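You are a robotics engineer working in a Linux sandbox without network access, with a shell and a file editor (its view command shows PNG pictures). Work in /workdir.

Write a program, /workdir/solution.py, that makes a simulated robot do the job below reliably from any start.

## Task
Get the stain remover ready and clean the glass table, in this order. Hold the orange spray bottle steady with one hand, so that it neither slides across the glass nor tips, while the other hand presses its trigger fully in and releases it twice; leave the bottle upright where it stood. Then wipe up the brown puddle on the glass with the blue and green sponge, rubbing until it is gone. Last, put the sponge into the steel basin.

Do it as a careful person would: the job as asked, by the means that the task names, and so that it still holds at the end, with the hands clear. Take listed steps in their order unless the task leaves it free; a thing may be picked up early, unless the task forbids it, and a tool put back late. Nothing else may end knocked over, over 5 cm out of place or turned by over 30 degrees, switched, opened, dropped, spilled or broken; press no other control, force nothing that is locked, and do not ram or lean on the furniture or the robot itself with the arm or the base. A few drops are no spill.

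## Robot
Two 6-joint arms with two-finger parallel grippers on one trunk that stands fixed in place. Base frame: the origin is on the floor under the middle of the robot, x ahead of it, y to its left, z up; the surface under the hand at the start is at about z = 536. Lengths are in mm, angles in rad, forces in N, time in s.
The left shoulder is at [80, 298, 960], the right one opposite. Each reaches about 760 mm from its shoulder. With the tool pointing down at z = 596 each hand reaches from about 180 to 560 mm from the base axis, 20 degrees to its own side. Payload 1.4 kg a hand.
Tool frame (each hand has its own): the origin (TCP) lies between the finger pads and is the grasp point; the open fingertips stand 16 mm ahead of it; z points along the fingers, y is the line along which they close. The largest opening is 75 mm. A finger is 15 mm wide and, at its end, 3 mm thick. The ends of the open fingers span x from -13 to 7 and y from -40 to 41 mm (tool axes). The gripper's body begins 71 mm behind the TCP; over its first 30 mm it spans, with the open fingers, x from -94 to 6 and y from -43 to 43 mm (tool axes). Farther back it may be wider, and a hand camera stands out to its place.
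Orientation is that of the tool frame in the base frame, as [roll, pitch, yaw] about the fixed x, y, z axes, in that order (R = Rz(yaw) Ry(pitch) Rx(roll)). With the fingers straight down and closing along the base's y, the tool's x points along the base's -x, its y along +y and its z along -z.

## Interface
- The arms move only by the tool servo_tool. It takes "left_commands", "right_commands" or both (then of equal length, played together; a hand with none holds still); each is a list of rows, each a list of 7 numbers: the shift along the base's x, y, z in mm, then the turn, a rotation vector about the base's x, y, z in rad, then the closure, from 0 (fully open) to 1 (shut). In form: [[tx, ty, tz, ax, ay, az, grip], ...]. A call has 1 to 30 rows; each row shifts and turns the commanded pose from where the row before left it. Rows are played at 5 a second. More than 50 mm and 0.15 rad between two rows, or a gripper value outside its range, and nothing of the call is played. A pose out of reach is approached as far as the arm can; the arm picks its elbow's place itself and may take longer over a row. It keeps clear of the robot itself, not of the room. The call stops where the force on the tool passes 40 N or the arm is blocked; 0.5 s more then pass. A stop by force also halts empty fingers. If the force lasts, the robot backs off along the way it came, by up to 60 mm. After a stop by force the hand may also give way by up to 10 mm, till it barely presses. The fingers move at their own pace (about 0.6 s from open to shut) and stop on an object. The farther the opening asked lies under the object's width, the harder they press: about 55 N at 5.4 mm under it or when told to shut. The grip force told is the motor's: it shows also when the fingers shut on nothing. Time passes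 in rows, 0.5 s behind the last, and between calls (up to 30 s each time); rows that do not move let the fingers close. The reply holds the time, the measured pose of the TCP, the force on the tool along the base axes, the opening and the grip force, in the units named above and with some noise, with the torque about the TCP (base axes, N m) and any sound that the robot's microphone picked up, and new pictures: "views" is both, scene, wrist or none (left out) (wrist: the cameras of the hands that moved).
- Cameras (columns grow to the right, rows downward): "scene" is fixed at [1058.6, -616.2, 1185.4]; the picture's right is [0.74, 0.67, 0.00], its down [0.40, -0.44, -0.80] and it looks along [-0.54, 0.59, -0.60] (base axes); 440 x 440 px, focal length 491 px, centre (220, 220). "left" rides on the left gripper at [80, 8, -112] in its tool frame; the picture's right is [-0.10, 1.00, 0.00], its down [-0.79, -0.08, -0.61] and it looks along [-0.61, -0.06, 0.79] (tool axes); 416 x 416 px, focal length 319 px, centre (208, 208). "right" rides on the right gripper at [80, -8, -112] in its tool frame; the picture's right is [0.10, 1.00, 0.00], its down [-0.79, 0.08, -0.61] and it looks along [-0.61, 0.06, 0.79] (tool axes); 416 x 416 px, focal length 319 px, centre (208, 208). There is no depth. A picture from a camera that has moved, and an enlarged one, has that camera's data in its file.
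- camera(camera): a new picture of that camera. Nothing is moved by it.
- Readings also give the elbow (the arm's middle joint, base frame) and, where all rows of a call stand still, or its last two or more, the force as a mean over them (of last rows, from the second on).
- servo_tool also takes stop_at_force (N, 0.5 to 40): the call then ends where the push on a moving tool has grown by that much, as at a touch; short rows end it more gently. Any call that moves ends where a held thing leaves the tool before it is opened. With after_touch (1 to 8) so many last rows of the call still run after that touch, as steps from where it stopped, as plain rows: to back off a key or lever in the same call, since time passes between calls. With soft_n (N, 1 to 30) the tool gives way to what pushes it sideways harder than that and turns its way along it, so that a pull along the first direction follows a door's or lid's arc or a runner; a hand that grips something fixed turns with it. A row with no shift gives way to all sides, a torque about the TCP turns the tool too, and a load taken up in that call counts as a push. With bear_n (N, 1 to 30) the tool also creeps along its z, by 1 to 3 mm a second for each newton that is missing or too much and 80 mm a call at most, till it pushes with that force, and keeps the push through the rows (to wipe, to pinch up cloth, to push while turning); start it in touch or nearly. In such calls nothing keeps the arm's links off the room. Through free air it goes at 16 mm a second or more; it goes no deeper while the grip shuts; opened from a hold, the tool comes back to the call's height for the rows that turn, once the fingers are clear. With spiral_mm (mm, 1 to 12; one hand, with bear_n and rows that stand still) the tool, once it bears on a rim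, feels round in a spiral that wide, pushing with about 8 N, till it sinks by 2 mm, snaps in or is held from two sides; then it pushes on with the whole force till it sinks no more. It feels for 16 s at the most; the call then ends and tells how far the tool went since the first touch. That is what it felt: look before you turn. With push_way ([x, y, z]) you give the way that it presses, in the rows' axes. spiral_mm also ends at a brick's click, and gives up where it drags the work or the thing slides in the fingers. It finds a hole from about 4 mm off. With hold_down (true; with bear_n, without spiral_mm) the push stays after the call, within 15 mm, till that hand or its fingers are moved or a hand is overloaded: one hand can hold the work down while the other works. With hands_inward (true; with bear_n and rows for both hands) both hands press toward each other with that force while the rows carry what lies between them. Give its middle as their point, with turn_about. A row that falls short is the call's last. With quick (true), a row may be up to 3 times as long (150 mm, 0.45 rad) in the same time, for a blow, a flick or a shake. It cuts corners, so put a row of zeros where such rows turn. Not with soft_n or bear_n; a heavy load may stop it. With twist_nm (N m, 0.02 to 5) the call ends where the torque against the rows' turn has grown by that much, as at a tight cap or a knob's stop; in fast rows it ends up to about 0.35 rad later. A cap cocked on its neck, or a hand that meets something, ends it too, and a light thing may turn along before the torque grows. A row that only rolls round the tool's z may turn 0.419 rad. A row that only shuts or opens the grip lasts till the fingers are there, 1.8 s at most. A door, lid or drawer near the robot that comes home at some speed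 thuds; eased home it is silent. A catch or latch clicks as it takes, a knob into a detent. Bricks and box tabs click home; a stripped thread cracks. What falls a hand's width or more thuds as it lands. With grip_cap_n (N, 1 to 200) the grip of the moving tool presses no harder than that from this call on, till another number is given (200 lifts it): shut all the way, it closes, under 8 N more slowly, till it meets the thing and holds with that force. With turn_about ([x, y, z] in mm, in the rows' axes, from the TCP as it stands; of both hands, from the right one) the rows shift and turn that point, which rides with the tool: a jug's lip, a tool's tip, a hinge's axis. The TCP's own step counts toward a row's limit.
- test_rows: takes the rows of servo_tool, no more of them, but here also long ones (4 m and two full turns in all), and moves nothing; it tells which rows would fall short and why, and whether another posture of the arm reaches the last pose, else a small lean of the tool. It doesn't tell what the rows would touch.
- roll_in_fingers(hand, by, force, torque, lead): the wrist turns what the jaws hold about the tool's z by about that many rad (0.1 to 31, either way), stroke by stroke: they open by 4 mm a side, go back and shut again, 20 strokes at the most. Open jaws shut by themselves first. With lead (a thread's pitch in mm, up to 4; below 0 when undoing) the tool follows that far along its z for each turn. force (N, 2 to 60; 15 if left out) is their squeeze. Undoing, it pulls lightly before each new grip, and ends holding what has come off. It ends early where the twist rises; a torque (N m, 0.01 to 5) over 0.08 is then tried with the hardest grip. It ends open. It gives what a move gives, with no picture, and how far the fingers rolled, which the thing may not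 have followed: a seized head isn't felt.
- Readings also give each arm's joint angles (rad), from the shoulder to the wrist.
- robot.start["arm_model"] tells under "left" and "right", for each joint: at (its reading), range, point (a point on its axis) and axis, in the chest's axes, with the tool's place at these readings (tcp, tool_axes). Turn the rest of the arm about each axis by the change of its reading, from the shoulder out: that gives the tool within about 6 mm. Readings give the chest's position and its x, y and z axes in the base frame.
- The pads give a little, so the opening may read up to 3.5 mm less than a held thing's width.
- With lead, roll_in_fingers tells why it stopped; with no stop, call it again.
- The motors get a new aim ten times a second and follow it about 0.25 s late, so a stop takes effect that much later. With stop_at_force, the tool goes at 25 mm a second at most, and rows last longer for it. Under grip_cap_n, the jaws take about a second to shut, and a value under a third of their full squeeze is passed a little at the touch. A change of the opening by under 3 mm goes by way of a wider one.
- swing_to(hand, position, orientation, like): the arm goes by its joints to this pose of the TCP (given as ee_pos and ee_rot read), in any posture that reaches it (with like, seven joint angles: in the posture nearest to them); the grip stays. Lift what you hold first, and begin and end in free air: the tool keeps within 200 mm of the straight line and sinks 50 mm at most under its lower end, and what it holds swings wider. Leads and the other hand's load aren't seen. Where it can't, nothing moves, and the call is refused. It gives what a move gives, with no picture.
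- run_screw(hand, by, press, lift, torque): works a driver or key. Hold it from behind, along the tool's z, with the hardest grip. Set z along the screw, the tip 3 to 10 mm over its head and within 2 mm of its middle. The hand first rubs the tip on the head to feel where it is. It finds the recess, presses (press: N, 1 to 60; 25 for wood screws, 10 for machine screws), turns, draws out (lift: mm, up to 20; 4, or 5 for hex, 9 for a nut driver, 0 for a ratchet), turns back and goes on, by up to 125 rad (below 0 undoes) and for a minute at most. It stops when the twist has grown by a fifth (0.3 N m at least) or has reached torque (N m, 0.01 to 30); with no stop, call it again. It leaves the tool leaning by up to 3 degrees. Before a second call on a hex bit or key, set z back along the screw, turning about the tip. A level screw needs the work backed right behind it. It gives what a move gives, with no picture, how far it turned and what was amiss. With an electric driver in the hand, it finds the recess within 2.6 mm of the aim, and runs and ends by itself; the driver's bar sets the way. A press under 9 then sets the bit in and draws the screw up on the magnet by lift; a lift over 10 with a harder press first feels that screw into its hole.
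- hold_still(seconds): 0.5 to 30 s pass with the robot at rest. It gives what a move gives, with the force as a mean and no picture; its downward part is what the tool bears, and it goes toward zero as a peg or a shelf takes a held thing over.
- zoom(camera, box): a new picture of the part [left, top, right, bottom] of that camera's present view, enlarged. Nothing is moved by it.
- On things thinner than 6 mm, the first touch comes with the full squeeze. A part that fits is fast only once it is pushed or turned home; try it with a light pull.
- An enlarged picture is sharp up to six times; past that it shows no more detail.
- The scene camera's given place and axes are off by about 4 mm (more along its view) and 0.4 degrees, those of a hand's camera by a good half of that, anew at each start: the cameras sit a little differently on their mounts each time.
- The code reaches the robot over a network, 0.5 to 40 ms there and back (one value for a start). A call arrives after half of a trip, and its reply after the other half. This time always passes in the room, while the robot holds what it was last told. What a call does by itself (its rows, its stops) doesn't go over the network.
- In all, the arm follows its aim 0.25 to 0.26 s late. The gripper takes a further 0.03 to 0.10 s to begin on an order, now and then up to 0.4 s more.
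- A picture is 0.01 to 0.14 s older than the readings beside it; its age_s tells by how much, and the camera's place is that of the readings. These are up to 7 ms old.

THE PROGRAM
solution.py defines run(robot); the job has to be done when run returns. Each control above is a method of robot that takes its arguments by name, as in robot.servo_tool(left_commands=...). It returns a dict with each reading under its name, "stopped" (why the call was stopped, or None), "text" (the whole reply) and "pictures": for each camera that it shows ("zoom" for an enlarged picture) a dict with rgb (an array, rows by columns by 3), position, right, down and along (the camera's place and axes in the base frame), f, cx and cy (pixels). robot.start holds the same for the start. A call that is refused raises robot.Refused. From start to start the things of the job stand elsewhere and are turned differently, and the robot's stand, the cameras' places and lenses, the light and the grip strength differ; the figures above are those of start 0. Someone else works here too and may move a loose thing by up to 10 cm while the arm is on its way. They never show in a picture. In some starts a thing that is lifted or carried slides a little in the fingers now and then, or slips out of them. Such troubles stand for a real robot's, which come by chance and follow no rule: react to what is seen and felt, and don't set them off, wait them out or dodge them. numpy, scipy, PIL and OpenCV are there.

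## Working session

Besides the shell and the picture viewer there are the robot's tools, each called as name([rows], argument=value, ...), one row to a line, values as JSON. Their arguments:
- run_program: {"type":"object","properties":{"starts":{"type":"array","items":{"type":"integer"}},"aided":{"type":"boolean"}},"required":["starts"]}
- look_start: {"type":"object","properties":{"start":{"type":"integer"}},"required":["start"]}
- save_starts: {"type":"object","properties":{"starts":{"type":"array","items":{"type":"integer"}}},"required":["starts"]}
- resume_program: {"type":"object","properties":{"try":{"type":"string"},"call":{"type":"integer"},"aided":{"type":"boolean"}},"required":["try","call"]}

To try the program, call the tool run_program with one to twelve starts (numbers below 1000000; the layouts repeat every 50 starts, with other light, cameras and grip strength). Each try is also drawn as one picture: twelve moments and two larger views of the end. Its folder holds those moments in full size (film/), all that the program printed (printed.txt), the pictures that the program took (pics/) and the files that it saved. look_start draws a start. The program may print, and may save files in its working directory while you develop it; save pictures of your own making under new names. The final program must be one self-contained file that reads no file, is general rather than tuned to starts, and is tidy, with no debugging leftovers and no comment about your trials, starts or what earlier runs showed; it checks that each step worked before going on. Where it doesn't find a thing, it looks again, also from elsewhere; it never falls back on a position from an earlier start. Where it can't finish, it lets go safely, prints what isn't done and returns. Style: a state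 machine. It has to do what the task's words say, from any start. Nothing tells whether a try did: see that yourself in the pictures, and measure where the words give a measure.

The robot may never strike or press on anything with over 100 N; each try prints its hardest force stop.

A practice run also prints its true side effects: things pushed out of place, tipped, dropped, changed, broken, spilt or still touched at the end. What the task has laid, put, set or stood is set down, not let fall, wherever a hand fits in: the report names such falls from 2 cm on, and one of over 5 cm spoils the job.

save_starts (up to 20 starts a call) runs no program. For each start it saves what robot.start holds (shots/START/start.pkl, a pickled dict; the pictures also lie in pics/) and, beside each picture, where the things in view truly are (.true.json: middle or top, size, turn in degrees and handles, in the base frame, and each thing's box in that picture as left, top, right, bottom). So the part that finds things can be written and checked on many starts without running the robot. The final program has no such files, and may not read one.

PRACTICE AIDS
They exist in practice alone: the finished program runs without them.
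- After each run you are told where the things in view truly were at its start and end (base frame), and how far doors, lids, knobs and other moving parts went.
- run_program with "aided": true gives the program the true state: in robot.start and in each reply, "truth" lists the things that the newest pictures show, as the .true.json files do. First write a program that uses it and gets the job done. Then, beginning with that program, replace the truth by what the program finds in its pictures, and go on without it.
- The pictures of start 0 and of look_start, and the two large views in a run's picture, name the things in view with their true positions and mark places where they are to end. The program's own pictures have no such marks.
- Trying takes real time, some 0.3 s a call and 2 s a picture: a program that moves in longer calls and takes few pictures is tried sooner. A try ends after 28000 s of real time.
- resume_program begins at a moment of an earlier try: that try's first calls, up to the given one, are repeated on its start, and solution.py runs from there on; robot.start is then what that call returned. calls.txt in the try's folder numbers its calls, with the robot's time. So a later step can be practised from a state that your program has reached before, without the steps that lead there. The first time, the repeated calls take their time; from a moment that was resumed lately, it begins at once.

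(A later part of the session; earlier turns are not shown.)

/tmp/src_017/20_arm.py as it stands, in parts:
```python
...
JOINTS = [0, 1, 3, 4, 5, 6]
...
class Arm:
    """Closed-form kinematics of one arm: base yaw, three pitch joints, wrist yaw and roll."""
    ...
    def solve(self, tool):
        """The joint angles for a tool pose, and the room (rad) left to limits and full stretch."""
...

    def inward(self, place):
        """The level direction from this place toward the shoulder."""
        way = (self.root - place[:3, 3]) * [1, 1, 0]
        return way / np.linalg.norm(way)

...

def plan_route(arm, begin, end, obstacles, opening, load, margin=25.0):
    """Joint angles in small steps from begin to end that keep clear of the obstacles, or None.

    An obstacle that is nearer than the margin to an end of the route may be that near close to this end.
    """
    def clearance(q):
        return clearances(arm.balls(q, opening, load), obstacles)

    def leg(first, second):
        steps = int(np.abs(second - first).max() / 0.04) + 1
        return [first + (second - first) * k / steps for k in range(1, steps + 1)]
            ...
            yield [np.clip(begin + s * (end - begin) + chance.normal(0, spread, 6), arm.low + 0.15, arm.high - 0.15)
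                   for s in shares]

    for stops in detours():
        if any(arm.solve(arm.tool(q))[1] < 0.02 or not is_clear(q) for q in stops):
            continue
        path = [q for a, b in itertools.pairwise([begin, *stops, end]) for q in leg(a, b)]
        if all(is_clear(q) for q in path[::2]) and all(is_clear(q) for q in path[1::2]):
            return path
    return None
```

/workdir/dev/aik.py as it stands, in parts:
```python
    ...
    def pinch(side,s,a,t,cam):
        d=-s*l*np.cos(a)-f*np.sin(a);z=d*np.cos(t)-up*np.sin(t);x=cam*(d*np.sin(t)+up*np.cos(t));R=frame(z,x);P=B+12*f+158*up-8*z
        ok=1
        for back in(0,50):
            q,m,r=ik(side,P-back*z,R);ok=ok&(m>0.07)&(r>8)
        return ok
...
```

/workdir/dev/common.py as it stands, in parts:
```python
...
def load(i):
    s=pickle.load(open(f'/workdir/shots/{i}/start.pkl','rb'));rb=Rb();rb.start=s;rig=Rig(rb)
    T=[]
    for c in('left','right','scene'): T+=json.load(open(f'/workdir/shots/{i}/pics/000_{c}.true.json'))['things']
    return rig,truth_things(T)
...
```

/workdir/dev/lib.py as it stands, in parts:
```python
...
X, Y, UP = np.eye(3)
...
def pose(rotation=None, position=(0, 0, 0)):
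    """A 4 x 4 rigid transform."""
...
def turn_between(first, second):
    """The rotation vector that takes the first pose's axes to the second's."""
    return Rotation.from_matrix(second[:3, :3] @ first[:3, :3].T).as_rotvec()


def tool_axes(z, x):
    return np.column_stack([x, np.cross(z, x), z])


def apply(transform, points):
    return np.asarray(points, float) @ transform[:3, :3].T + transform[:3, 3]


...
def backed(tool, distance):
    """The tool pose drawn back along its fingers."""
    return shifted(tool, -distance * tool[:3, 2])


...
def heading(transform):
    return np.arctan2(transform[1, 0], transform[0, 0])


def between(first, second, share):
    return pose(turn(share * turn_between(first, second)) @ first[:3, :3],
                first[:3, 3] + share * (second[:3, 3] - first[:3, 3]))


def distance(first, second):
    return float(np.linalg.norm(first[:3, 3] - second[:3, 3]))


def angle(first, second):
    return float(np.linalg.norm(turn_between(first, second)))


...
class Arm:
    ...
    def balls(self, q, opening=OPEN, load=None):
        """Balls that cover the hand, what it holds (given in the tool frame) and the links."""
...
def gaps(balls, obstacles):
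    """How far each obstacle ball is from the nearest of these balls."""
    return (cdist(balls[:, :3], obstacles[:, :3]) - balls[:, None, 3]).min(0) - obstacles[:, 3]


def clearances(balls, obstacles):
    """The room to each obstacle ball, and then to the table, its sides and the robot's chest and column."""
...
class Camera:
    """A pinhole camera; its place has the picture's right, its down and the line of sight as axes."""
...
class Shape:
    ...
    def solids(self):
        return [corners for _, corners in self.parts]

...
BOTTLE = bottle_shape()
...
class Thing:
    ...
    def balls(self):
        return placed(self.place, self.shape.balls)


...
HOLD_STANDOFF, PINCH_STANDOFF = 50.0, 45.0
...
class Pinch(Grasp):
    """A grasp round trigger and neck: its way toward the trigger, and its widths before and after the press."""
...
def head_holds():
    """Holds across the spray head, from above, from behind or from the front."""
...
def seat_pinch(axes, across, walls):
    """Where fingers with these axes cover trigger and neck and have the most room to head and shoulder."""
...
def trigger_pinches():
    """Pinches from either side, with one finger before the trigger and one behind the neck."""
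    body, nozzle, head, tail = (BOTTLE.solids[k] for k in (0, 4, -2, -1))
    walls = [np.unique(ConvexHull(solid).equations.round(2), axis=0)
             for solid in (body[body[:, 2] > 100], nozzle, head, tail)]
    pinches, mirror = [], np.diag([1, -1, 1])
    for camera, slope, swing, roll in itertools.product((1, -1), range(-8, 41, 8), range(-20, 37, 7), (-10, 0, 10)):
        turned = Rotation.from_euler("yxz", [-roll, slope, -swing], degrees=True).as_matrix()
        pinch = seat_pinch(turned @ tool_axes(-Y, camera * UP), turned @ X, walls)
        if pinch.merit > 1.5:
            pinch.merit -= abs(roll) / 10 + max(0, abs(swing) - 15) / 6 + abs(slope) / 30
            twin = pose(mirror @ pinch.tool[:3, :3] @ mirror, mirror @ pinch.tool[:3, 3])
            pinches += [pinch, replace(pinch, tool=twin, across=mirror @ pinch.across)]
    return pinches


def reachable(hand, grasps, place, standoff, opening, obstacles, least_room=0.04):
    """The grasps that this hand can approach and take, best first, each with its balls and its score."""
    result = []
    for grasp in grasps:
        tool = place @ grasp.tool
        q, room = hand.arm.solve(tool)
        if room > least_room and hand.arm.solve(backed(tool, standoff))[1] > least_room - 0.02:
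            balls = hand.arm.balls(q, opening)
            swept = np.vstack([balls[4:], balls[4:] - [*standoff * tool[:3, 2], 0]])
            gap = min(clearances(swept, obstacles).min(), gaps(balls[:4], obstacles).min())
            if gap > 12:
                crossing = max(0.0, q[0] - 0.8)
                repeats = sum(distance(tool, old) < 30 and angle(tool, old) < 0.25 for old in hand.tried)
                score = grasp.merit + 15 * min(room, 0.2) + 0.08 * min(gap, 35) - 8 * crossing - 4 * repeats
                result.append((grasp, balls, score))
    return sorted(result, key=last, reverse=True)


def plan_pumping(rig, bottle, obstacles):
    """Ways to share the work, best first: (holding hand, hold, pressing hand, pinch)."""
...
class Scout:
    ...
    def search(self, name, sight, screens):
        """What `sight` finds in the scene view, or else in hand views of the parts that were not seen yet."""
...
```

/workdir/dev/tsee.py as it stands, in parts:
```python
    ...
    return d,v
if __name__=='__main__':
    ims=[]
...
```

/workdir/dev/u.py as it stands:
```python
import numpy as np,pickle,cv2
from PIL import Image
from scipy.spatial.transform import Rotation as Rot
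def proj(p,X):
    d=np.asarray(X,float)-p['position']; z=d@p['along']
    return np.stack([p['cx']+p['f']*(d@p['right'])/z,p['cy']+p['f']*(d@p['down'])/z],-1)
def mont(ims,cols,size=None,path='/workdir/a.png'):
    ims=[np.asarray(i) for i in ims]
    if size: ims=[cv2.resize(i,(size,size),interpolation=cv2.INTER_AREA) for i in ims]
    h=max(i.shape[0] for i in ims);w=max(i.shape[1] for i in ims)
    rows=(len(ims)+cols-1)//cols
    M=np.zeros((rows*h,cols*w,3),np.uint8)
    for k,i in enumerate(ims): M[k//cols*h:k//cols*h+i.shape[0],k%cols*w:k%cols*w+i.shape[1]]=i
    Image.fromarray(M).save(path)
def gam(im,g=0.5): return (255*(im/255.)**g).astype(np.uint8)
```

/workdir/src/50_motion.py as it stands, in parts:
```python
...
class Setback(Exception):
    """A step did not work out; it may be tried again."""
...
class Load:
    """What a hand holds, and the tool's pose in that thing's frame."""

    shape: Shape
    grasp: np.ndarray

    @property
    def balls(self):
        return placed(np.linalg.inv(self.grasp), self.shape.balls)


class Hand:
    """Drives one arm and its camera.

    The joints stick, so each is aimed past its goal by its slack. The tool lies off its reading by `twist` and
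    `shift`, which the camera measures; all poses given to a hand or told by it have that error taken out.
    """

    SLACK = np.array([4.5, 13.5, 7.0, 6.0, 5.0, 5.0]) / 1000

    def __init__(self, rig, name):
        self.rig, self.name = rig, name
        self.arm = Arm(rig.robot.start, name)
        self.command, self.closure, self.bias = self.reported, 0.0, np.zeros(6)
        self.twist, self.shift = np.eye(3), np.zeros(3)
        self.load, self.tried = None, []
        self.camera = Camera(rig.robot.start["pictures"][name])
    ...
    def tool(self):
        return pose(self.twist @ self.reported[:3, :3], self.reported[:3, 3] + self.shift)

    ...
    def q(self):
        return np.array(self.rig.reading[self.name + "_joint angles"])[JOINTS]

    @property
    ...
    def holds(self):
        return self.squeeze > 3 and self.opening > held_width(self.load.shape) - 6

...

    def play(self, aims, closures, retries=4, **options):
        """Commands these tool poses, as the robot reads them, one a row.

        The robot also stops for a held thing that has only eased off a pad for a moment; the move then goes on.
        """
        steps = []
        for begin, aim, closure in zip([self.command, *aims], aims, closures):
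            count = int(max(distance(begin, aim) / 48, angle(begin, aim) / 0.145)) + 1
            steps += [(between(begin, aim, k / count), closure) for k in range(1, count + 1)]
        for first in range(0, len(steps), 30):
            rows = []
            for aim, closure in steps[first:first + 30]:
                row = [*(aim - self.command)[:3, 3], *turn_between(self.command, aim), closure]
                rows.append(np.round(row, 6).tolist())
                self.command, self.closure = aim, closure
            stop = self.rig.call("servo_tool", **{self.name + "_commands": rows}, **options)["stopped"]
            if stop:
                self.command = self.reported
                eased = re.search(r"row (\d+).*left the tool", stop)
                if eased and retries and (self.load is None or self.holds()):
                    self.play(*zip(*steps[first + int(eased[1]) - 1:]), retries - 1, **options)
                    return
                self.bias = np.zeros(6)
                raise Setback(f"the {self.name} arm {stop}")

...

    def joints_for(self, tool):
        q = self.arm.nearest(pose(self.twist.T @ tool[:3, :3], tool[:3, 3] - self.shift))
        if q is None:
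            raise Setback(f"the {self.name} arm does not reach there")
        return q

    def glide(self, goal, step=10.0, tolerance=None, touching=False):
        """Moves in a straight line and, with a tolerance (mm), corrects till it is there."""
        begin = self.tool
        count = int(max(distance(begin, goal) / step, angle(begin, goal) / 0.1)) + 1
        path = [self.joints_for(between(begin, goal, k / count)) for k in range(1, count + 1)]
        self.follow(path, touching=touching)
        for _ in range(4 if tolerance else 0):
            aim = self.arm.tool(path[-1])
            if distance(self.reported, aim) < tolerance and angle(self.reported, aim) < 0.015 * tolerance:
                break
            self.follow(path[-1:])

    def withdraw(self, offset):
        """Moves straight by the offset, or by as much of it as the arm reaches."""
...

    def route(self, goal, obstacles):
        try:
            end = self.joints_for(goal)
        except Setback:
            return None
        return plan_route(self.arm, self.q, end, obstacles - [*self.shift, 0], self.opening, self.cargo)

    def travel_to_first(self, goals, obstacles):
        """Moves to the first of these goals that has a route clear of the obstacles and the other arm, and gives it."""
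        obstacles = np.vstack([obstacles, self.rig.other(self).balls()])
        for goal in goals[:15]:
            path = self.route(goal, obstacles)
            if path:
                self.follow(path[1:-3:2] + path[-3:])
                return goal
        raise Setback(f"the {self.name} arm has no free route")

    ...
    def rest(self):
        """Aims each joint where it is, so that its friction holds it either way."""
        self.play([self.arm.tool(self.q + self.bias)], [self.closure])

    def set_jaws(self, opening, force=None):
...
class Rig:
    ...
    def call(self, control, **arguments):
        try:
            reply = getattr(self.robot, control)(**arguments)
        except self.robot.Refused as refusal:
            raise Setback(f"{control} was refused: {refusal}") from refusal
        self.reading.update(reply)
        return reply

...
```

```bash
cd /workdir; cp -r src /tmp/src_024; python3 - <<'E'
import re
p='src/20_arm.py';s=open(p).read()
s=s.replace('''    def inward(self, place):''','''    def slack(self, q):
        """How far (rad) friction lets each joint trail its aim; at the shoulder that grows with the reach."""
        reach = np.linalg.norm((apply(self.tool(q), self.WRIST) - self.root)[:2])
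        return np.array([3.0, 3.6 + 0.0225 * reach, 6.5, 3.3, 3.0, 5.0]) / 1000

    def inward(self, place):''')
s=s.replace('''def plan_route(arm, begin, end, obstacles, opening, load, margin=25.0):
    """Joint angles in small steps from begin to end that keep clear of the obstacles, or None.
''','''def plan_routes(arm, begin, end, obstacles, opening, load, margin=25.0):
    """Routes from begin to end that keep clear of the obstacles, each as joint angles in small steps.
''')
s=s.replace('''            return path
    return None
''','''            yield path
''')
open(p,'w').write(s)

p='src/50_motion.py';s=open(p).read()
a=s.index('    SLACK = np.array');b=s.index('    @property\n    def reported')
s=s[:a]+'''    FINEST_STEP = np.array([1.2, 1.2, 2.0, 2.5, 3.0, 6.0]) / 1000

    def __init__(self, rig, name):
        self.rig, self.name = rig, name
        self.arm = Arm(rig.robot.start, name)
        self.command, self.closure = self.reported, 0.0
        self.twist, self.shift = np.eye(3), np.zeros(3)
        self.load, self.tried = None, []
        self.camera = Camera(rig.robot.start["pictures"][name])
        self.mount = np.linalg.inv(self.reported) @ self.camera.place
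        self.mount_errors = [(np.zeros(3), 0.01)]

'''+s[b:]
s=s.replace('''        return np.array(self.rig.reading[self.name + "_joint angles"])[JOINTS]
''','''        return self.arm.solve(self.reported)[0]
''')
a=s.index('    def play(');b=s.index('    def joints_for')
s=s[:a]+'''    def rows(self, aims, closures):
        """The robot's arguments for going on from the commanded pose through these poses."""
        return {self.name + "_commands": [np.round([*(aim - begin)[:3, 3], *turn_between(begin, aim), closure], 6).tolist()
                                          for begin, aim, closure in zip([self.command, *aims], aims, closures)]}

    def play(self, aims, closures, retries=4, **options):
        """Commands these tool poses, as the robot reads them, one a row.

        The robot also stops for a held thing that has only eased off a pad for a moment; the move then goes on.
        Where it stops or falls short, it takes up its commanded pose anew from where the arm is.
        """
        steps = []
        for begin, aim, closure in zip([self.command, *aims], aims, closures):
            count = int(max(distance(begin, aim) / 48, angle(begin, aim) / 0.145)) + 1
            steps += [(between(begin, aim, k / count), closure) for k in range(1, count + 1)]
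        for first in range(0, len(steps), 30):
            part = steps[first:first + 30]
            reply = self.rig.call("servo_tool", **self.rows(*zip(*part)), **options)
            stop, (aim, self.closure) = reply["stopped"], part[-1]
            self.command = self.reported if stop or "out of reach" in reply["text"] else aim
            eased = re.search(r"row (\\d+).*left the tool", stop or "")
            if eased and retries and (self.load is None or self.holds()):
                self.play(*zip(*steps[first + int(eased[1]) - 1:]), retries - 1, **options)
                return
            if stop or distance(self.command, aim) > 20:
                raise Setback(f"the {self.name} arm {stop or 'fell short'}")

    def follow(self, path, closures=None, touching=False, lead=1.0, **options):
        """Takes the arm through these joint angles, one set a row, each aimed `lead` times its slack ahead.

        In free air, where the joints come to rest tells what the robot truly holds as its commanded pose.
        """
        goal, way, aims = self.q, np.zeros(6), []
        for q in path:
            moves = np.abs(q - goal) > self.FINEST_STEP
            goal, way, slack = np.where(moves, q, goal), np.where(moves, np.sign(q - goal), way), self.arm.slack(q)
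            aims.append(np.clip(goal + lead * way * slack, self.arm.low, self.arm.high))
        self.play([self.arm.tool(aim) for aim in aims], closures or [self.closure] * len(aims), **options)
        if not touching:
            held = self.q + np.where(way != 0, way * slack, np.clip(aims[-1] - self.q, -slack, slack))
            self.command = between(self.command, self.arm.tool(held), 0.3)

'''+s[b:]
s=s.replace('''        for _ in range(4 if tolerance else 0):
            aim = self.arm.tool(path[-1])
            if distance(self.reported, aim) < tolerance and angle(self.reported, aim) < 0.015 * tolerance:
                break
            self.follow(path[-1:])
''','''        aim = self.arm.tool(path[-1])
        for attempt in range(6 if tolerance else 0):
            if max(distance(self.reported, aim), 60 * angle(self.reported, aim)) < tolerance + 0.35 * attempt:
                break
            self.follow(path[-1:], lead=0.9)
''')
a=s.index('    def route(');b=s.index('    def travel_to_first')
s=s[:a]+'''    def can_follow(self, path):
        """Whether the robot, which keeps clear of itself, takes the arm along these joint angles."""
        aims = [self.arm.tool(q) for q in path[::-(len(path) // 30 + 1)][::-1]]
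        return "short" not in self.rig.call("test_rows", **self.rows(aims, [self.closure] * len(aims)))["text"]

    def route(self, goal, obstacles):
        """Joint angles in small steps that lead to the goal past the obstacles, or None."""
        try:
            end = self.joints_for(goal)
        except Setback:
            return None
        paths = plan_routes(self.arm, self.q, end, obstacles - [*self.shift, 0], self.opening, self.cargo)
        return next(filter(self.can_follow, itertools.islice(paths, 6)), None)

'''+s[b:]
s=s.replace('''        self.play([self.arm.tool(self.q + self.bias)], [self.closure])
''','''        self.play([self.reported], [self.closure])

    def bear_down(self, force):
        """Presses what the hand holds onto the table, and keeps that up till the hand is moved again."""
        self.play([self.command] * 8, [self.closure] * 8, bear_n=force, push_way=[0, 0, -1], hold_down=True)
''')
open(p,'w').write(s)
E
grep -n "bias\|SLACK\|JOINTS" src/*; cat dev/ttab.py
```

```text
src/20_arm.py:3:JOINTS = [0, 1, 3, 4, 5, 6]
src/20_arm.py:27:        self.low, self.high = np.array(model["range"])[JOINTS].T
from common import *
body, nozzle, head, tail = (BOTTLE.solids[k] for k in (0, 4, -2, -1))
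walls = [np.unique(ConvexHull(solid).equations.round(2), axis=0) for solid in (body[body[:, 2] > 100], nozzle, head, tail)]
t=time.time()
sw=range(-35,50,7)
for cam in(1,-1):
  for roll in(-10,0,10):
    print('cam',cam,'roll',roll,'swing',list(sw))
    for slope in range(-16,49,8):
        row=[]
        for swing in sw:
            turned = Rotation.from_euler("yxz", [-roll, slope, -swing], degrees=True).as_matrix()
            row.append(seat_pinch(turned @ tool_axes(-Y, cam * UP), turned @ X, walls).merit)
        print(f'{slope:4d}',' '.join(f'{v:4.1f}' if v>0 else '   .' for v in row))
print(time.time()-t)
print(sorted(round(np.degrees(heading(load(i)[1]['bottle'].place))) for i in range(30)))
```

```bash
cd /workdir; python3 - <<'E'
p='src/60_grasps.py';s=open(p).read()
s=s.replace('''    for camera, slope, swing, roll in itertools.product((1, -1), range(-8, 41, 8), range(-20, 37, 7), (-10, 0, 10)):
''','''    camera_above = itertools.product([1], range(-16, 49, 8), range(-14, 43, 7), (-10, 0, 10))
    camera_below = itertools.product([-1], range(-16, 9, 8), range(-7, 36, 7), (-10, 0, 10))
    for camera, slope, swing, roll in [*camera_above, *camera_below]:
''')
s=s.replace('''        if pinch.merit > 1.5:
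            pinch.merit -= abs(roll) / 10 + max(0, abs(swing) - 15) / 6 + abs(slope) / 30
''','''        if pinch.merit > 2.5:
            pinch.merit = 1.5 * pinch.merit - abs(roll) / 10 - max(0, abs(swing) - 15) / 6 - abs(slope) / 30
''')
s=s.replace("15 * min(room, 0.2)","14 * min(room, 0.3)")
open(p,'w').write(s)
E
cd dev; cat ../src/[0-9]* > lib.py; cat > tpump.py <<'E'
from common import *
import lib,sys,os
t=time.time()
_sp=lib.seat_pinch
P=trigger_pinches();print(len(P),time.time()-t)
def desc(p):
    z=p.tool[:3,2];a=p.across
    sw=np.degrees(np.arctan2(a[1],a[0]))*np.sign(z[1])
    return f"cam{np.sign(p.tool[2,0]):+.0f} slope{np.degrees(np.arcsin(-z[2])):3.0f} swing{sw:4.0f} roll{np.degrees(np.arcsin(a[2])):4.0f} m{p.merit/1.5:4.1f}"
def one(tag,rig,B,obs):
    t=time.time()
    pl=next(plan_pumping(rig,B,obs),None)
    row=f"{tag} {B[:2,3]} {np.degrees(heading(B)):4.0f}"
    if not pl: print(row,'NONE');return
    ho,h,pr,p=pl
    qa,ra=ho.arm.solve(B@h.tool);qb,rb=pr.arm.solve(B@p.tool)
    g=gaps(ho.arm.balls(qa,24),pr.arm.balls(qb)).min()
    print(row,f"hold {ho.name[0]} pitch{np.degrees(np.arctan2(h.tool[0,2],-h.tool[2,2])):4.0f} x{h.tool[0,3]:4.0f} room{ra:.2f} | {desc(p)} room{rb:.2f} gap{g:.0f} t{time.time()-t:.1f}",flush=True)
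rng=np.random.default_rng(0)
for i in range(30):
    rig,T=load(i);one(f'{i:2d}',rig,T['bottle'].place,np.vstack([T['basin'].balls,T['sponge'].balls]))
E
OMP_NUM_THREADS=1 python3 tpump.py
```

```text
562 34.114593267440796
 0 [567. 165.]    3 hold r pitch  80 x -22 room0.30 | cam+1 slope 24 swing  -3 roll   9 m 6.0 room0.25 gap25 t0.2
 1 [428. -12.]  -45 hold r pitch -20 x   7 room0.31 | cam+1 slope 24 swing -14 roll   0 m 4.4 room0.30 gap20 t0.2
 2 [594.  60.]   -4 hold r pitch  80 x -22 room0.59 | cam+1 slope 32 swing  -9 roll   8 m 3.6 room0.11 gap19 t0.2
 3 [471. -28.]  -11 hold r pitch  20 x  -8 room0.77 | cam+1 slope 24 swing   4 roll   9 m 6.3 room0.32 gap23 t0.2
 4 [542. -49.] -165 hold l pitch -50 x   9 room0.40 | cam+1 slope 24 swing  11 roll   9 m 6.3 room0.26 gap20 t0.2
 5 [513. -39.]  129 hold r pitch -20 x  -4 room0.18 | cam+1 slope 24 swing  10 roll  -9 m 6.3 room0.23 gap21 t0.3
 6 [565.   5.]  -87 hold r pitch -60 x   9 room0.27 | cam-1 slope  0 swing  14 roll -10 m 6.6 room0.33 gap18 t0.2
 7 [513. -54.]   55 hold r pitch  70 x -11 room0.49 | cam-1 slope  8 swing  20 roll -10 m 5.9 room0.19 gap18 t0.2
 8 [579.   6.]   10 hold r pitch  40 x  -9 room0.55 | cam-1 slope -0 swing   7 roll   0 m 7.0 room0.16 gap22 t0.2
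 9 [602.  46.] -125 hold r pitch -50 x   9 room0.45 | cam-1 slope  8 swing  20 roll -10 m 5.9 room0.24 gap12 t0.2
10 [453.  27.]   42 hold r pitch  50 x -10 room1.01 | cam-1 slope  8 swing  27 roll -10 m 4.5 room0.14 gap19 t0.2
11 [496.  32.]  154 hold r pitch -40 x   8 room0.38 | cam+1 slope 16 swing  14 roll   0 m 7.1 room0.16 gap25 t0.3
12 [535.  32.]   69 hold r pitch  30 x  -8 room0.30 | cam-1 slope  8 swing  34 roll -10 m 1.3 room0.15 gap19 t0.2
13 [532. -88.]  147 hold r pitch -20 x   7 room0.42 | cam-1 slope -0 swing  35 roll -10 m 4.6 room0.34 gap26 t0.2
14 [628. -32.]  105 hold l pitch -60 x   9 room0.15 | cam-1 slope  0 swing  14 roll -10 m 6.6 room0.26 gap18 t0.2
15 [369. -27.] -127 hold l pitch  10 x   4 room0.47 | cam+1 slope 32 swing  14 roll   0 m 6.8 room0.49 gap27 t0.4
16 [592.  36.]  -84 hold l pitch  70 x -11 room0.35 | cam-1 slope  8 swing  20 roll -10 m 5.9 room0.32 gap18 t0.2
17 [536.  -2.]   56 hold r pitch  70 x -11 room0.60 | cam-1 slope  8 swing  20 roll -10 m 5.9 room0.19 gap18 t0.2
18 [446. -31.] -102 hold r pitch   0 x   5 room0.36 | cam+1 slope 32 swing  35 roll   0 m 4.6 room0.25 gap22 t0.2
19 [ 479. -123.] -142 hold r pitch -40 x   8 room0.96 | cam-1 slope  8 swing  20 roll -10 m 5.9 room0.25 gap17 t0.3
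20 [593. 172.] -103 NONE
21 [ 403. -117.]  -28 hold r pitch  10 x   4 room1.00 | cam+1 slope 24 swing  -3 roll   9 m 6.0 room0.22 gap22 t0.4
22 [567. 103.] -123 hold l pitch -40 x -14 room0.07 | cam-1 slope  8 swing  27 roll -10 m 4.5 room0.37 gap11 t0.3
23 [517.  41.]   90 hold l pitch -20 x   7 room0.32 | cam-1 slope -0 swing  14 roll   0 m 7.0 room0.28 gap23 t0.3
24 [ 450. -126.]   99 hold l pitch -30 x   8 room0.32 | cam+1 slope 16 swing  45 roll  10 m 3.5 room0.14 gap17 t0.2
25 [636.  35.]  -49 NONE
26 [470. 156.]  -51 hold l pitch   0 x   5 room0.59 | cam-1 slope  8 swing  20 roll -10 m 5.9 room0.31 gap15 t0.2
27 [400. -97.]  -68 hold r pitch  10 x -18 room0.79 | cam+1 slope 48 swing   0 roll   7 m 4.0 room0.35 gap14 t0.2
28 [559. 188.]  126 hold l pitch -20 x   7 room0.59 | cam-1 slope  8 swing   7 roll   0 m 5.0 room0.28 gap23 t0.2
29 [587. -36.]  153 hold r pitch -50 x   9 room0.38 | cam-1 slope -0 swing  35 roll -10 m 4.6 room0.30 gap21 t0.2
```

```bash
cd /workdir/dev; cat > mktab.py <<'E'
from common import *
import sys
cam=int(sys.argv[1])
body, nozzle, head, tail = (BOTTLE.solids[k] for k in (0, 4, -2, -1))
walls = [np.unique(ConvexHull(solid).equations.round(2), axis=0) for solid in (body[body[:, 2] > 100], nozzle, head, tail)]
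T={}
for slope,swing,roll in itertools.product(range(-24,65,8),range(-35,64,7),(-30,-20,-10,0,10,20)):
    turned = Rotation.from_euler("yxz", [-roll, slope, -swing], degrees=True).as_matrix()
    p=seat_pinch(turned @ tool_axes(-Y, cam * UP), turned @ X, walls)
    T[cam,slope,swing,roll]=(p.tool,p.merit,p.across,p.released,p.pressed)
pickle.dump(T,open(f'tab{cam}.pkl','wb'))
E
export OMP_NUM_THREADS=1; python3 mktab.py 1 & python3 mktab.py -1; wait; python3 - <<'E'
import pickle
for cam in(1,-1):
    T=pickle.load(open(f'/workdir/dev/tab{cam}.pkl','rb'))
    print('cam',cam,'best over roll (roll/10); swing',list(range(-35,64,7)))
    for slope in range(-24,65,8):
        row=[]
        for sw in range(-35,64,7):
            m,r=max((T[cam,slope,sw,r][1]-abs(r)/100,r) for r in(-30,-20,-10,0,10,20))
            row.append(f'{m:3.1f}({r//10:2d})' if m>1 else '   .   ')
        print(f'{slope:4d}',' '.join(row))
E
```

```text
cam 1 best over roll (roll/10); swing [-35, -28, -21, -14, -7, 0, 7, 14, 21, 28, 35, 42, 49, 56, 63]
 -24 2.5(-2) 6.4(-1) 6.8(-1) 6.8(-1) 6.0(-1) 5.6(-1) 4.7(-1) 4.3(-1) 3.3(-1) 3.7(-1) 3.2( 0) 3.6( 0) 3.7( 0) 3.5( 0) 3.1( 0)
 -16 2.3(-1) 6.5(-1) 6.1(-1) 6.8(-1) 6.8(-1) 6.0(-1) 5.2( 0) 5.3( 0) 5.6( 0) 5.6( 0) 5.6( 0) 5.6( 0) 5.6( 0) 5.6( 0) 5.6( 0)
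  -8 2.0(-1) 5.3(-1) 5.9(-1) 5.1(-1) 6.6(-1) 6.4( 0) 6.1( 0) 5.9( 0) 5.9( 0) 6.1( 0) 6.3( 0) 6.6(-1) 7.4( 0) 7.2( 0) 7.0( 0)
   0    .    4.2(-1) 3.8(-1) 5.1( 0) 6.5( 0) 7.1( 0) 7.3( 0) 7.2( 0) 7.3( 0) 7.2( 0) 7.1( 0) 7.3( 0) 7.5( 0) 7.5( 0) 7.5( 0)
   8    .    3.2( 0) 4.2( 0) 5.4( 0) 6.8( 1) 7.3( 0) 7.5( 0) 7.5( 0) 7.5( 0) 7.5( 0) 7.5( 0) 7.5( 0) 7.5( 0) 7.5( 0) 7.5( 0)
  16 1.1( 0) 3.2( 0) 3.9( 0) 5.2( 0) 6.2( 1) 7.5( 0) 7.5( 0) 7.5( 0) 7.5( 0) 7.5( 0) 7.5( 0) 7.5( 0) 7.5( 0) 7.5( 0) 7.5( 0)
  24 1.5( 2) 2.5( 2) 4.4( 2) 6.2( 2) 7.1( 1) 7.4( 1) 7.5( 0) 7.5( 0) 7.5( 0) 7.5( 0) 7.5( 0) 7.5( 0) 7.5( 0) 7.5( 0) 7.5( 0)
  32    .    2.8( 2) 4.2( 2) 6.4( 2) 6.6( 2) 7.4( 1) 7.4( 1) 7.5( 0) 7.5( 0) 7.5( 0) 7.5( 0) 7.5( 0) 7.5( 0) 7.5( 0) 7.4(-1)
  40    .    1.4( 2) 4.1( 2) 6.0( 2) 6.0( 1) 7.2( 1) 7.4( 0) 7.5( 0) 7.5( 0) 7.4(-1) 7.4(-1) 7.4(-1) 7.4(-1) 7.4(-1) 7.4(-1)
  48    .       .    3.2( 2) 4.8( 2) 5.6( 1) 6.2( 1) 5.9( 0) 7.3( 0) 7.4(-1) 7.4(-1) 7.4(-1) 7.4(-1) 7.4(-1) 7.4(-1) 6.9(-2)
  56    .       .    1.7( 2) 4.2( 2) 3.5( 1) 4.6( 1) 4.8( 0) 5.0( 0) 6.0(-1) 6.4(-1) 7.1(-2) 7.3(-2) 7.3(-2) 7.2(-2) 6.2(-2)
  64    .       .       .    1.1( 2)    .    1.7( 1) 2.6( 0) 2.3(-1) 4.1(-1) 4.4(-1) 5.7(-2) 6.2(-2) 6.5(-2) 6.4(-2) 6.1(-2)
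cam -1 best over roll (roll/10); swing [-35, -28, -21, -14, -7, 0, 7, 14, 21, 28, 35, 42, 49, 56, 63]
 -24    .    2.0( 0) 4.3( 0) 5.2( 0) 6.7( 0) 7.3( 0) 7.5( 0) 7.5( 0) 7.5( 0) 7.5( 0) 7.5( 0) 7.5( 0) 7.5( 0) 7.5( 0) 7.5( 0)
 -16    .       .    2.0( 0) 3.3( 0) 5.9( 0) 7.0( 0) 7.5( 0) 7.5( 0) 7.5( 0) 7.5( 0) 7.5( 0) 7.5( 0) 7.4(-1) 7.4(-1) 7.4(-1)
  -8    .       .       .    2.7( 1) 4.1( 1) 6.9( 0) 7.0( 0) 7.5( 0) 7.5( 0) 7.5( 0) 7.4(-1) 7.4(-1) 7.4(-1) 7.3(-1) 6.5(-2)
   0    .       .       .    1.3( 2) 4.1( 2) 5.3( 1) 7.0( 0) 7.2(-1) 7.4(-1) 7.4(-1) 7.4(-1) 6.1(-2) 5.5(-1) 4.8(-1) 5.9(-2)
   8    .       .       .       .    2.4( 2) 3.6( 0) 5.1( 0) 5.6(-1) 7.3(-1) 6.7(-1) 4.4(-2) 3.6(-2) 2.8(-2) 3.4(-2) 4.0(-2)
  16    .       .       .       .    1.0( 2) 3.0( 1) 3.9( 0) 3.9(-1) 3.7(-1) 3.4(-1) 2.3(-2) 1.6(-2) 1.7(-2) 2.4(-2) 3.0(-2)
  24    .       .       .       .       .       .    1.3( 0) 1.6(-1)    .       .       .       .       .    1.5(-2) 1.9(-1)
  32    .       .       .       .       .       .       .       .       .       .       .       .       .       .    1.1(-1)
  40    .       .       .       .       .       .       .       .       .       .       .       .       .       .       .   
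  48    .       .       .       .       .       .       .       .       .       .       .       .       .       .       .   
  56    .       .       .       .       .       .       .       .       .       .       .       .       .       .       .   
  64    .       .       .       .       .       .       .       .       .       .       .       .       .       .       .   
```

```bash
cd /workdir/dev; cat > tpump2.py <<'E'
from common import *
import lib,sys,os
TT={**pickle.load(open('tab1.pkl','rb')),**pickle.load(open('tab-1.pkl','rb'))}
def table(f=lambda k:True,least=2.5):
    out=[];mirror=np.diag([1,-1,1])
    for k,v in TT.items():
        if v[1]>least and f(k):
            cam,slope,swing,roll=k
            p=Pinch(v[0],1.5*v[1]-abs(roll)/10-max(0,abs(swing)-15)/6-abs(slope)/30,*v[2:]);p.k=k;p.m=v[1]
            q=replace(p,tool=pose(mirror@p.tool[:3,:3]@mirror,mirror@p.tool[:3,3]),across=mirror@p.across);q.k=k;q.m=v[1]
            out+=[p,q]
    return out
def one(tag,rig,B,obs,verbose=False):
    pl=next(plan_pumping(rig,B,obs),None)
    row=f"{tag} {B[:2,3]} {np.degrees(heading(B)):4.0f}"
    if verbose:
        for h in rig.hands:
            H=reachable(h,head_holds(),B,HOLD_STANDOFF,24,obs,0.015);Pn=reachable(h,lib.trigger_pinches(),B,PINCH_STANDOFF,75,obs,0.015)
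            print('   ',h.name,'holds',len(H),sorted({round(np.degrees(np.arctan2(g.tool[0,2],-g.tool[2,2]))) for g,_,_ in H}),'pinches',len(Pn),[g.k for g,_,_ in Pn[:6]])
    if not pl: return row+' NONE',None
    ho,h,pr,p=pl
    qa,ra=ho.arm.solve(B@h.tool);qb,rb=pr.arm.solve(B@p.tool)
    g=gaps(ho.arm.balls(qa,24),pr.arm.balls(qb)).min()
    return row+f" hold {ho.name[0]} pitch{np.degrees(np.arctan2(h.tool[0,2],-h.tool[2,2])):4.0f} x{h.tool[0,3]:4.0f} room{ra:.2f} | {p.k} m{p.m:.1f} room{rb:.2f} gap{g:.0f}",(p.k,p.m,ra,rb,g)
if __name__=='__main__':
    P=table();lib.trigger_pinches=lambda:P
    for i in range(30):
        rig,T=load(i);print(one(f'{i:2d}',rig,T['bottle'].place,np.vstack([T['basin'].balls,T['sponge'].balls]),i in(20,25,12,22,2))[0],flush=True)
E
OMP_NUM_THREADS=1 python3 tpump2.py
```

```text
 0 [567. 165.]    3 hold r pitch  80 x -22 room0.30 | (1, 24, -7, 10) m7.2 room0.25 gap25
 1 [428. -12.]  -45 hold r pitch -10 x   6 room0.49 | (1, 32, -14, 20) m6.6 room0.30 gap24
    left holds 31 [20, 30, 40, 50, 60, 70, 80] pinches 11 [(1, 24, -14, 20), (1, 32, -14, 20), (1, 40, -14, 20), (1, 32, -14, 10), (1, 40, -14, 10), (1, 40, -21, 20)]
    right holds 25 [40, 50, 60, 70, 80, 90] pinches 1 [(-1, 16, 0, 10)]
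 2 [594.  60.]   -4 hold r pitch  90 x -11 room0.40 | (1, 24, -14, 20) m6.4 room0.14 gap22
 3 [471. -28.]  -11 hold r pitch  20 x  -8 room0.77 | (1, 24, 0, 10) m7.5 room0.32 gap23
 4 [542. -49.] -165 hold l pitch -50 x   9 room0.40 | (1, 24, 7, 10) m7.5 room0.26 gap20
 5 [513. -39.]  129 hold r pitch -20 x  -4 room0.18 | (1, 24, 14, -10) m7.5 room0.23 gap21
 6 [565.   5.]  -87 hold r pitch -60 x   9 room0.27 | (-1, 0, 14, -10) m7.3 room0.33 gap18
 7 [513. -54.]   55 hold r pitch  70 x -11 room0.49 | (-1, 8, 21, -10) m7.4 room0.19 gap18
 8 [579.   6.]   10 hold r pitch  40 x  -9 room0.55 | (-1, 0, 7, 0) m7.0 room0.16 gap22
 9 [602.  46.] -125 hold r pitch -50 x   9 room0.45 | (-1, 8, 21, -10) m7.4 room0.24 gap12
10 [453.  27.]   42 hold r pitch  50 x -10 room1.01 | (-1, 8, 28, -10) m6.8 room0.14 gap19
11 [496.  32.]  154 hold r pitch -40 x   8 room0.38 | (1, 16, 14, 0) m7.5 room0.16 gap25
    left holds 0 [] pinches 33 [(-1, 16, 7, 0), (-1, 16, 14, -10), (-1, 16, 14, 0), (-1, 16, 21, -10), (-1, 16, 0, 10), (-1, 16, 28, -10)]
    right holds 34 [20, 30, 40, 50, 60, 70, 80, 90] pinches 35 [(1, 40, 0, 10), (1, 32, 0, 10), (1, 24, 0, 10), (1, 24, 0, 20), (1, 48, 0, 10), (-1, 8, 7, 0)]
12 [535.  32.]   69 hold r pitch  60 x -10 room0.82 | (-1, 16, 14, 0) m3.2 room0.20 gap9
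13 [532. -88.]  147 hold r pitch -20 x   7 room0.42 | (-1, 0, 35, -10) m7.5 room0.34 gap26
14 [628. -32.]  105 hold l pitch -60 x   9 room0.15 | (-1, 0, 14, -10) m7.3 room0.26 gap18
15 [369. -27.] -127 hold l pitch  10 x   4 room0.47 | (1, 32, 14, 0) m7.5 room0.49 gap27
16 [592.  36.]  -84 hold l pitch  70 x -11 room0.35 | (-1, 8, 21, -10) m7.4 room0.32 gap18
17 [536.  -2.]   56 hold r pitch  70 x -11 room0.60 | (-1, 8, 21, -10) m7.4 room0.19 gap18
18 [446. -31.] -102 hold r pitch   0 x   5 room0.36 | (1, 32, 35, 0) m7.5 room0.25 gap22
19 [ 479. -123.] -142 hold r pitch -40 x   8 room0.96 | (-1, 8, 21, -10) m7.4 room0.25 gap17
    left holds 0 [] pinches 56 [(-1, 8, 28, -10), (-1, 16, 7, 0), (-1, 16, 14, -10), (-1, 16, 14, 0), (-1, 16, 21, -10), (-1, 8, 28, -20)]
    right holds 7 [-90, -80, -70] pinches 14 [(-1, 8, 35, -20), (-1, 16, 28, -10), (-1, 8, 42, -20), (-1, 16, 21, -20), (-1, 8, 35, -30), (-1, 16, 28, -20)]
20 [593. 172.] -103 hold r pitch -80 x  35 room0.26 | (1, 16, 56, 20) m5.3 room0.08 gap7
21 [ 403. -117.]  -28 hold r pitch  10 x   4 room1.00 | (1, 24, -7, 10) m7.2 room0.22 gap22
    left holds 8 [-50, -40, -30] pinches 30 [(-1, 16, 7, 0), (-1, 16, 14, -10), (-1, 16, 14, 0), (-1, 16, 21, -10), (-1, 16, 0, 10), (-1, 16, 28, -10)]
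    right holds 28 [-90, -80, -70, -60, -50, -40] pinches 57 [(-1, 8, 28, -10), (-1, 8, 21, 0), (-1, 8, 28, -20), (-1, 0, 35, -20), (-1, 8, 21, -20), (-1, 16, 21, -10)]
22 [567. 103.] -123 hold l pitch -40 x -14 room0.07 | (-1, 8, 28, -10) m6.8 room0.37 gap11
23 [517.  41.]   90 hold l pitch -20 x   7 room0.32 | (-1, 0, 14, 0) m7.0 room0.28 gap23
24 [ 450. -126.]   99 hold l pitch -30 x   8 room0.32 | (1, 16, 49, 0) m7.5 room0.16 gap17
    left holds 28 [40, 50, 60, 70, 80, 90] pinches 0 []
    right holds 0 [] pinches 1 [(-1, 16, 0, 10)]
25 [636.  35.]  -49 hold l pitch  50 x  26 room0.22 | (-1, 16, 0, 10) m3.1 room0.62 gap9
26 [470. 156.]  -51 hold l pitch   0 x   5 room0.59 | (-1, 8, 21, -10) m7.4 room0.31 gap15
27 [400. -97.]  -68 hold l pitch  40 x  -9 room1.21 | (1, 24, 63, 10) m7.5 room0.26 gap30
28 [559. 188.]  126 hold l pitch -20 x   7 room0.59 | (-1, 8, 7, 0) m5.1 room0.28 gap23
29 [587. -36.]  153 hold r pitch -50 x   9 room0.38 | (-1, 0, 35, -10) m7.5 room0.30 gap21
```

```bash
cd /workdir/dev; cat > t.py <<'E'
from tpump2 import *
P=table(lambda k:k[3]==0 and k[2] in(-7,7,21,42))
np.set_printoptions(precision=2)
for i,hn in((25,'right'),(12,'left'),(20,'left')):
    rig,T=load(i);h=getattr(rig,hn);B=T['bottle'].place;obs=np.vstack([T['basin'].balls,T['sponge'].balls])
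    print(i,'basin',T['basin'].place[:2,3],'sponge',T['sponge'].place[:2,3])
    for p in P:
        tool=B@p.tool
        if tool[:3,2]@h.arm.inward(B)<-0.3 and p.k[1] in(0,8,24,40) and p.k[2] in (7,21):
            q,room=h.arm.solve(tool);q2,r2=h.arm.solve(backed(tool,45));balls=h.arm.balls(q,75)
            c=clearances(balls[4:],obs)
            print(p.k,q,round(room,2),round(r2,2),'basin',round(c[:108].min()),'sponge',round(c[108:-4].min()),c[-4:].round())
E
python3 t.py
```

```text
25 basin [ 526. -212.] sponge [572. 240.]
(1, 0, 7, 0) [ 0.4   2.2   0.24 -0.87  1.13  3.14] -1.08 -1.08 basin -3 sponge 171 [ 65. 261. -38. 174.]
(1, 0, 21, 0) [ 0.34  2.17  0.24 -0.84  0.83  3.14] -1.08 -1.08 basin 15 sponge 196 [ 77. 255. -33. 182.]
(1, 8, 7, 0) [ 0.39  1.85  0.83 -0.96  1.13  3.08] -1.02 -1.01 basin 22 sponge 182 [ 80. 268.   5. 179.]
(1, 8, 21, 0) [ 0.33  2.11  0.24 -0.59  0.83  3.01] -0.95 -0.94 basin 20 sponge 196 [ 80. 256. -25. 184.]
(1, 24, 7, 0) [ 0.4   1.6   1.08 -0.65  1.17  2.95] -0.89 -0.88 basin 39 sponge 192 [ 99. 271.  37. 180.]
(1, 24, 21, 0) [ 0.33  1.68  0.84 -0.4   0.9   2.78] -0.72 -0.68 basin 40 sponge 205 [103. 262.  29. 189.]
(1, 40, 7, 0) [ 0.41  1.46  1.09 -0.24  1.25  2.85] -0.8 -0.77 basin 54 sponge 199 [122. 272.  54. 179.]
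(1, 40, 21, 0) [0.35 1.6  0.76 0.06 1.04 2.62] -0.56 -0.52 basin 65 sponge 207 [122. 265.  39. 187.]
(-1, 0, 7, 0) [ 0.39  1.67  1.07 -1.16  1.13  0.  ] 0.37 0.18 basin -4 sponge 196 [ 49. 270.  29. 181.]
(-1, 0, 21, 0) [ 0.34  1.81  0.74 -0.97  0.83  0.  ] 0.16 0.36 basin -3 sponge 200 [ 46. 261.  13. 188.]
(-1, 8, 7, 0) [ 0.4   1.55  1.16 -0.98  1.14 -0.07] 0.51 0.38 basin -7 sponge 199 [ 69. 271.  44. 180.]
(-1, 8, 21, 0) [ 0.34  1.66  0.91 -0.8   0.84 -0.13] 0.28 0.54 basin -15 sponge 204 [ 63. 263.  32. 189.]
12 basin [ 622. -297.] sponge [544. 285.]
(1, 0, 7, 0) [ 0.48  1.77  1.53 -1.72  1.57 -3.14] -1.08 -1.08 basin 217 sponge 113 [ 65. 281.  14. 167.]
(1, 0, 21, 0) [ 0.38  1.77  1.48 -1.68  1.22 -3.14] -1.08 -1.08 basin 227 sponge 108 [ 65. 267.  16. 182.]
(1, 8, 7, 0) [ 0.48  1.63  1.69 -1.62  1.57  3.14] -1.08 -1.08 basin 221 sponge 116 [ 80. 283.  31. 168.]
(1, 8, 21, 0) [ 0.38  1.64  1.64 -1.56  1.22  3.09] -1.03 -1.02 basin 229 sponge 108 [ 80. 268.  33. 183.]
(1, 24, 7, 0) [ 0.48  1.39  1.88 -1.28  1.57  3.14] -1.08 -1.08 basin 223 sponge 126 [ 99. 282.  61. 167.]
(1, 24, 21, 0) [ 0.38  1.38  1.85 -1.21  1.25  2.99] -0.93 -0.91 basin 234 sponge 116 [103. 267.  65. 182.]
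(1, 40, 7, 0) [ 0.49  1.19  1.93 -0.85  1.57  3.14] -1.08 -1.08 basin 224 sponge 141 [122. 278.  86. 166.]
(1, 40, 21, 0) [ 0.39  1.19  1.87 -0.77  1.31  2.92] -0.86 -0.84 basin 230 sponge 128 [122. 267.  86. 179.]
(-1, 0, 7, 0) [ 0.48  1.48  1.85 -1.76  1.57 -0.  ] -0.22 -0.4 basin 224 sponge 143 [ 49. 283.  51. 167.]
(-1, 0, 21, 0) [ 0.38  1.49  1.78 -1.7   1.22 -0.  ] -0.16 -0.33 basin 229 sponge 112 [ 46. 268.  51. 183.]
(-1, 8, 7, 0) [ 0.48  1.35  1.93 -1.57  1.57 -0.  ] -0.03 -0.2 basin 227 sponge 153 [ 69. 281.  67. 167.]
(-1, 8, 21, 0) [ 0.38  1.37  1.87 -1.52  1.22 -0.05] 0.01 -0.14 basin 234 sponge 117 [ 63. 268.  66. 182.]
20 basin [ 518. -265.] sponge [546. 410.]
(1, 0, 7, 0) [ 0.33  1.77  1.49 -1.69  1.8  -3.14] -1.08 -1.08 basin 236 sponge 146 [ 65. 261.  18. 189.]
(1, 0, 21, 0) [ 0.43  1.78  1.4  -1.61  2.14 -3.14] -1.08 -1.08 basin 222 sponge 160 [ 65. 274.  14. 175.]
(1, 8, 7, 0) [ 0.34  1.64  1.66 -1.58  1.8  -3.11] -1.05 -1.04 basin 238 sponge 149 [ 80. 262.  34. 189.]
(1, 8, 21, 0) [ 0.43  1.64  1.57 -1.47  2.13 -3.05] -0.99 -0.98 basin 221 sponge 165 [ 80. 275.  32. 176.]
(1, 24, 7, 0) [ 0.33  1.4   1.84 -1.24  1.78 -3.05] -0.99 -0.98 basin 243 sponge 157 [ 99. 261.  64. 189.]
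(1, 24, 21, 0) [ 0.43  1.38  1.78 -1.1   2.08 -2.89] -0.83 -0.8 basin 222 sponge 179 [103. 274.  64. 175.]
(1, 40, 7, 0) [ 0.33  1.19  1.9  -0.81  1.74 -3.  ] -0.94 -0.92 basin 250 sponge 170 [122. 258.  87. 188.]
(1, 40, 21, 0) [ 0.41  1.21  1.79 -0.65  1.98 -2.77] -0.71 -0.67 basin 226 sponge 191 [122. 269.  85. 177.]
(-1, 0, 7, 0) [ 0.33  1.48  1.82 -1.72  1.8  -0.  ] -0.19 -0.36 basin 251 sponge 181 [ 49. 262.  54. 189.]
(-1, 0, 21, 0) [ 0.43  1.5   1.7  -1.63  2.14 -0.  ] -0.1 -0.24 basin 237 sponge 195 [ 46. 275.  49. 176.]
(-1, 8, 7, 0) [ 0.33  1.35  1.9  -1.53  1.8   0.03] 0.0 -0.16 basin 254 sponge 190 [ 69. 260.  69. 189.]
(-1, 8, 21, 0) [ 0.42  1.38  1.8  -1.44  2.13  0.09] 0.1 -0.03 basin 239 sponge 199 [ 63. 273.  64. 176.]
```

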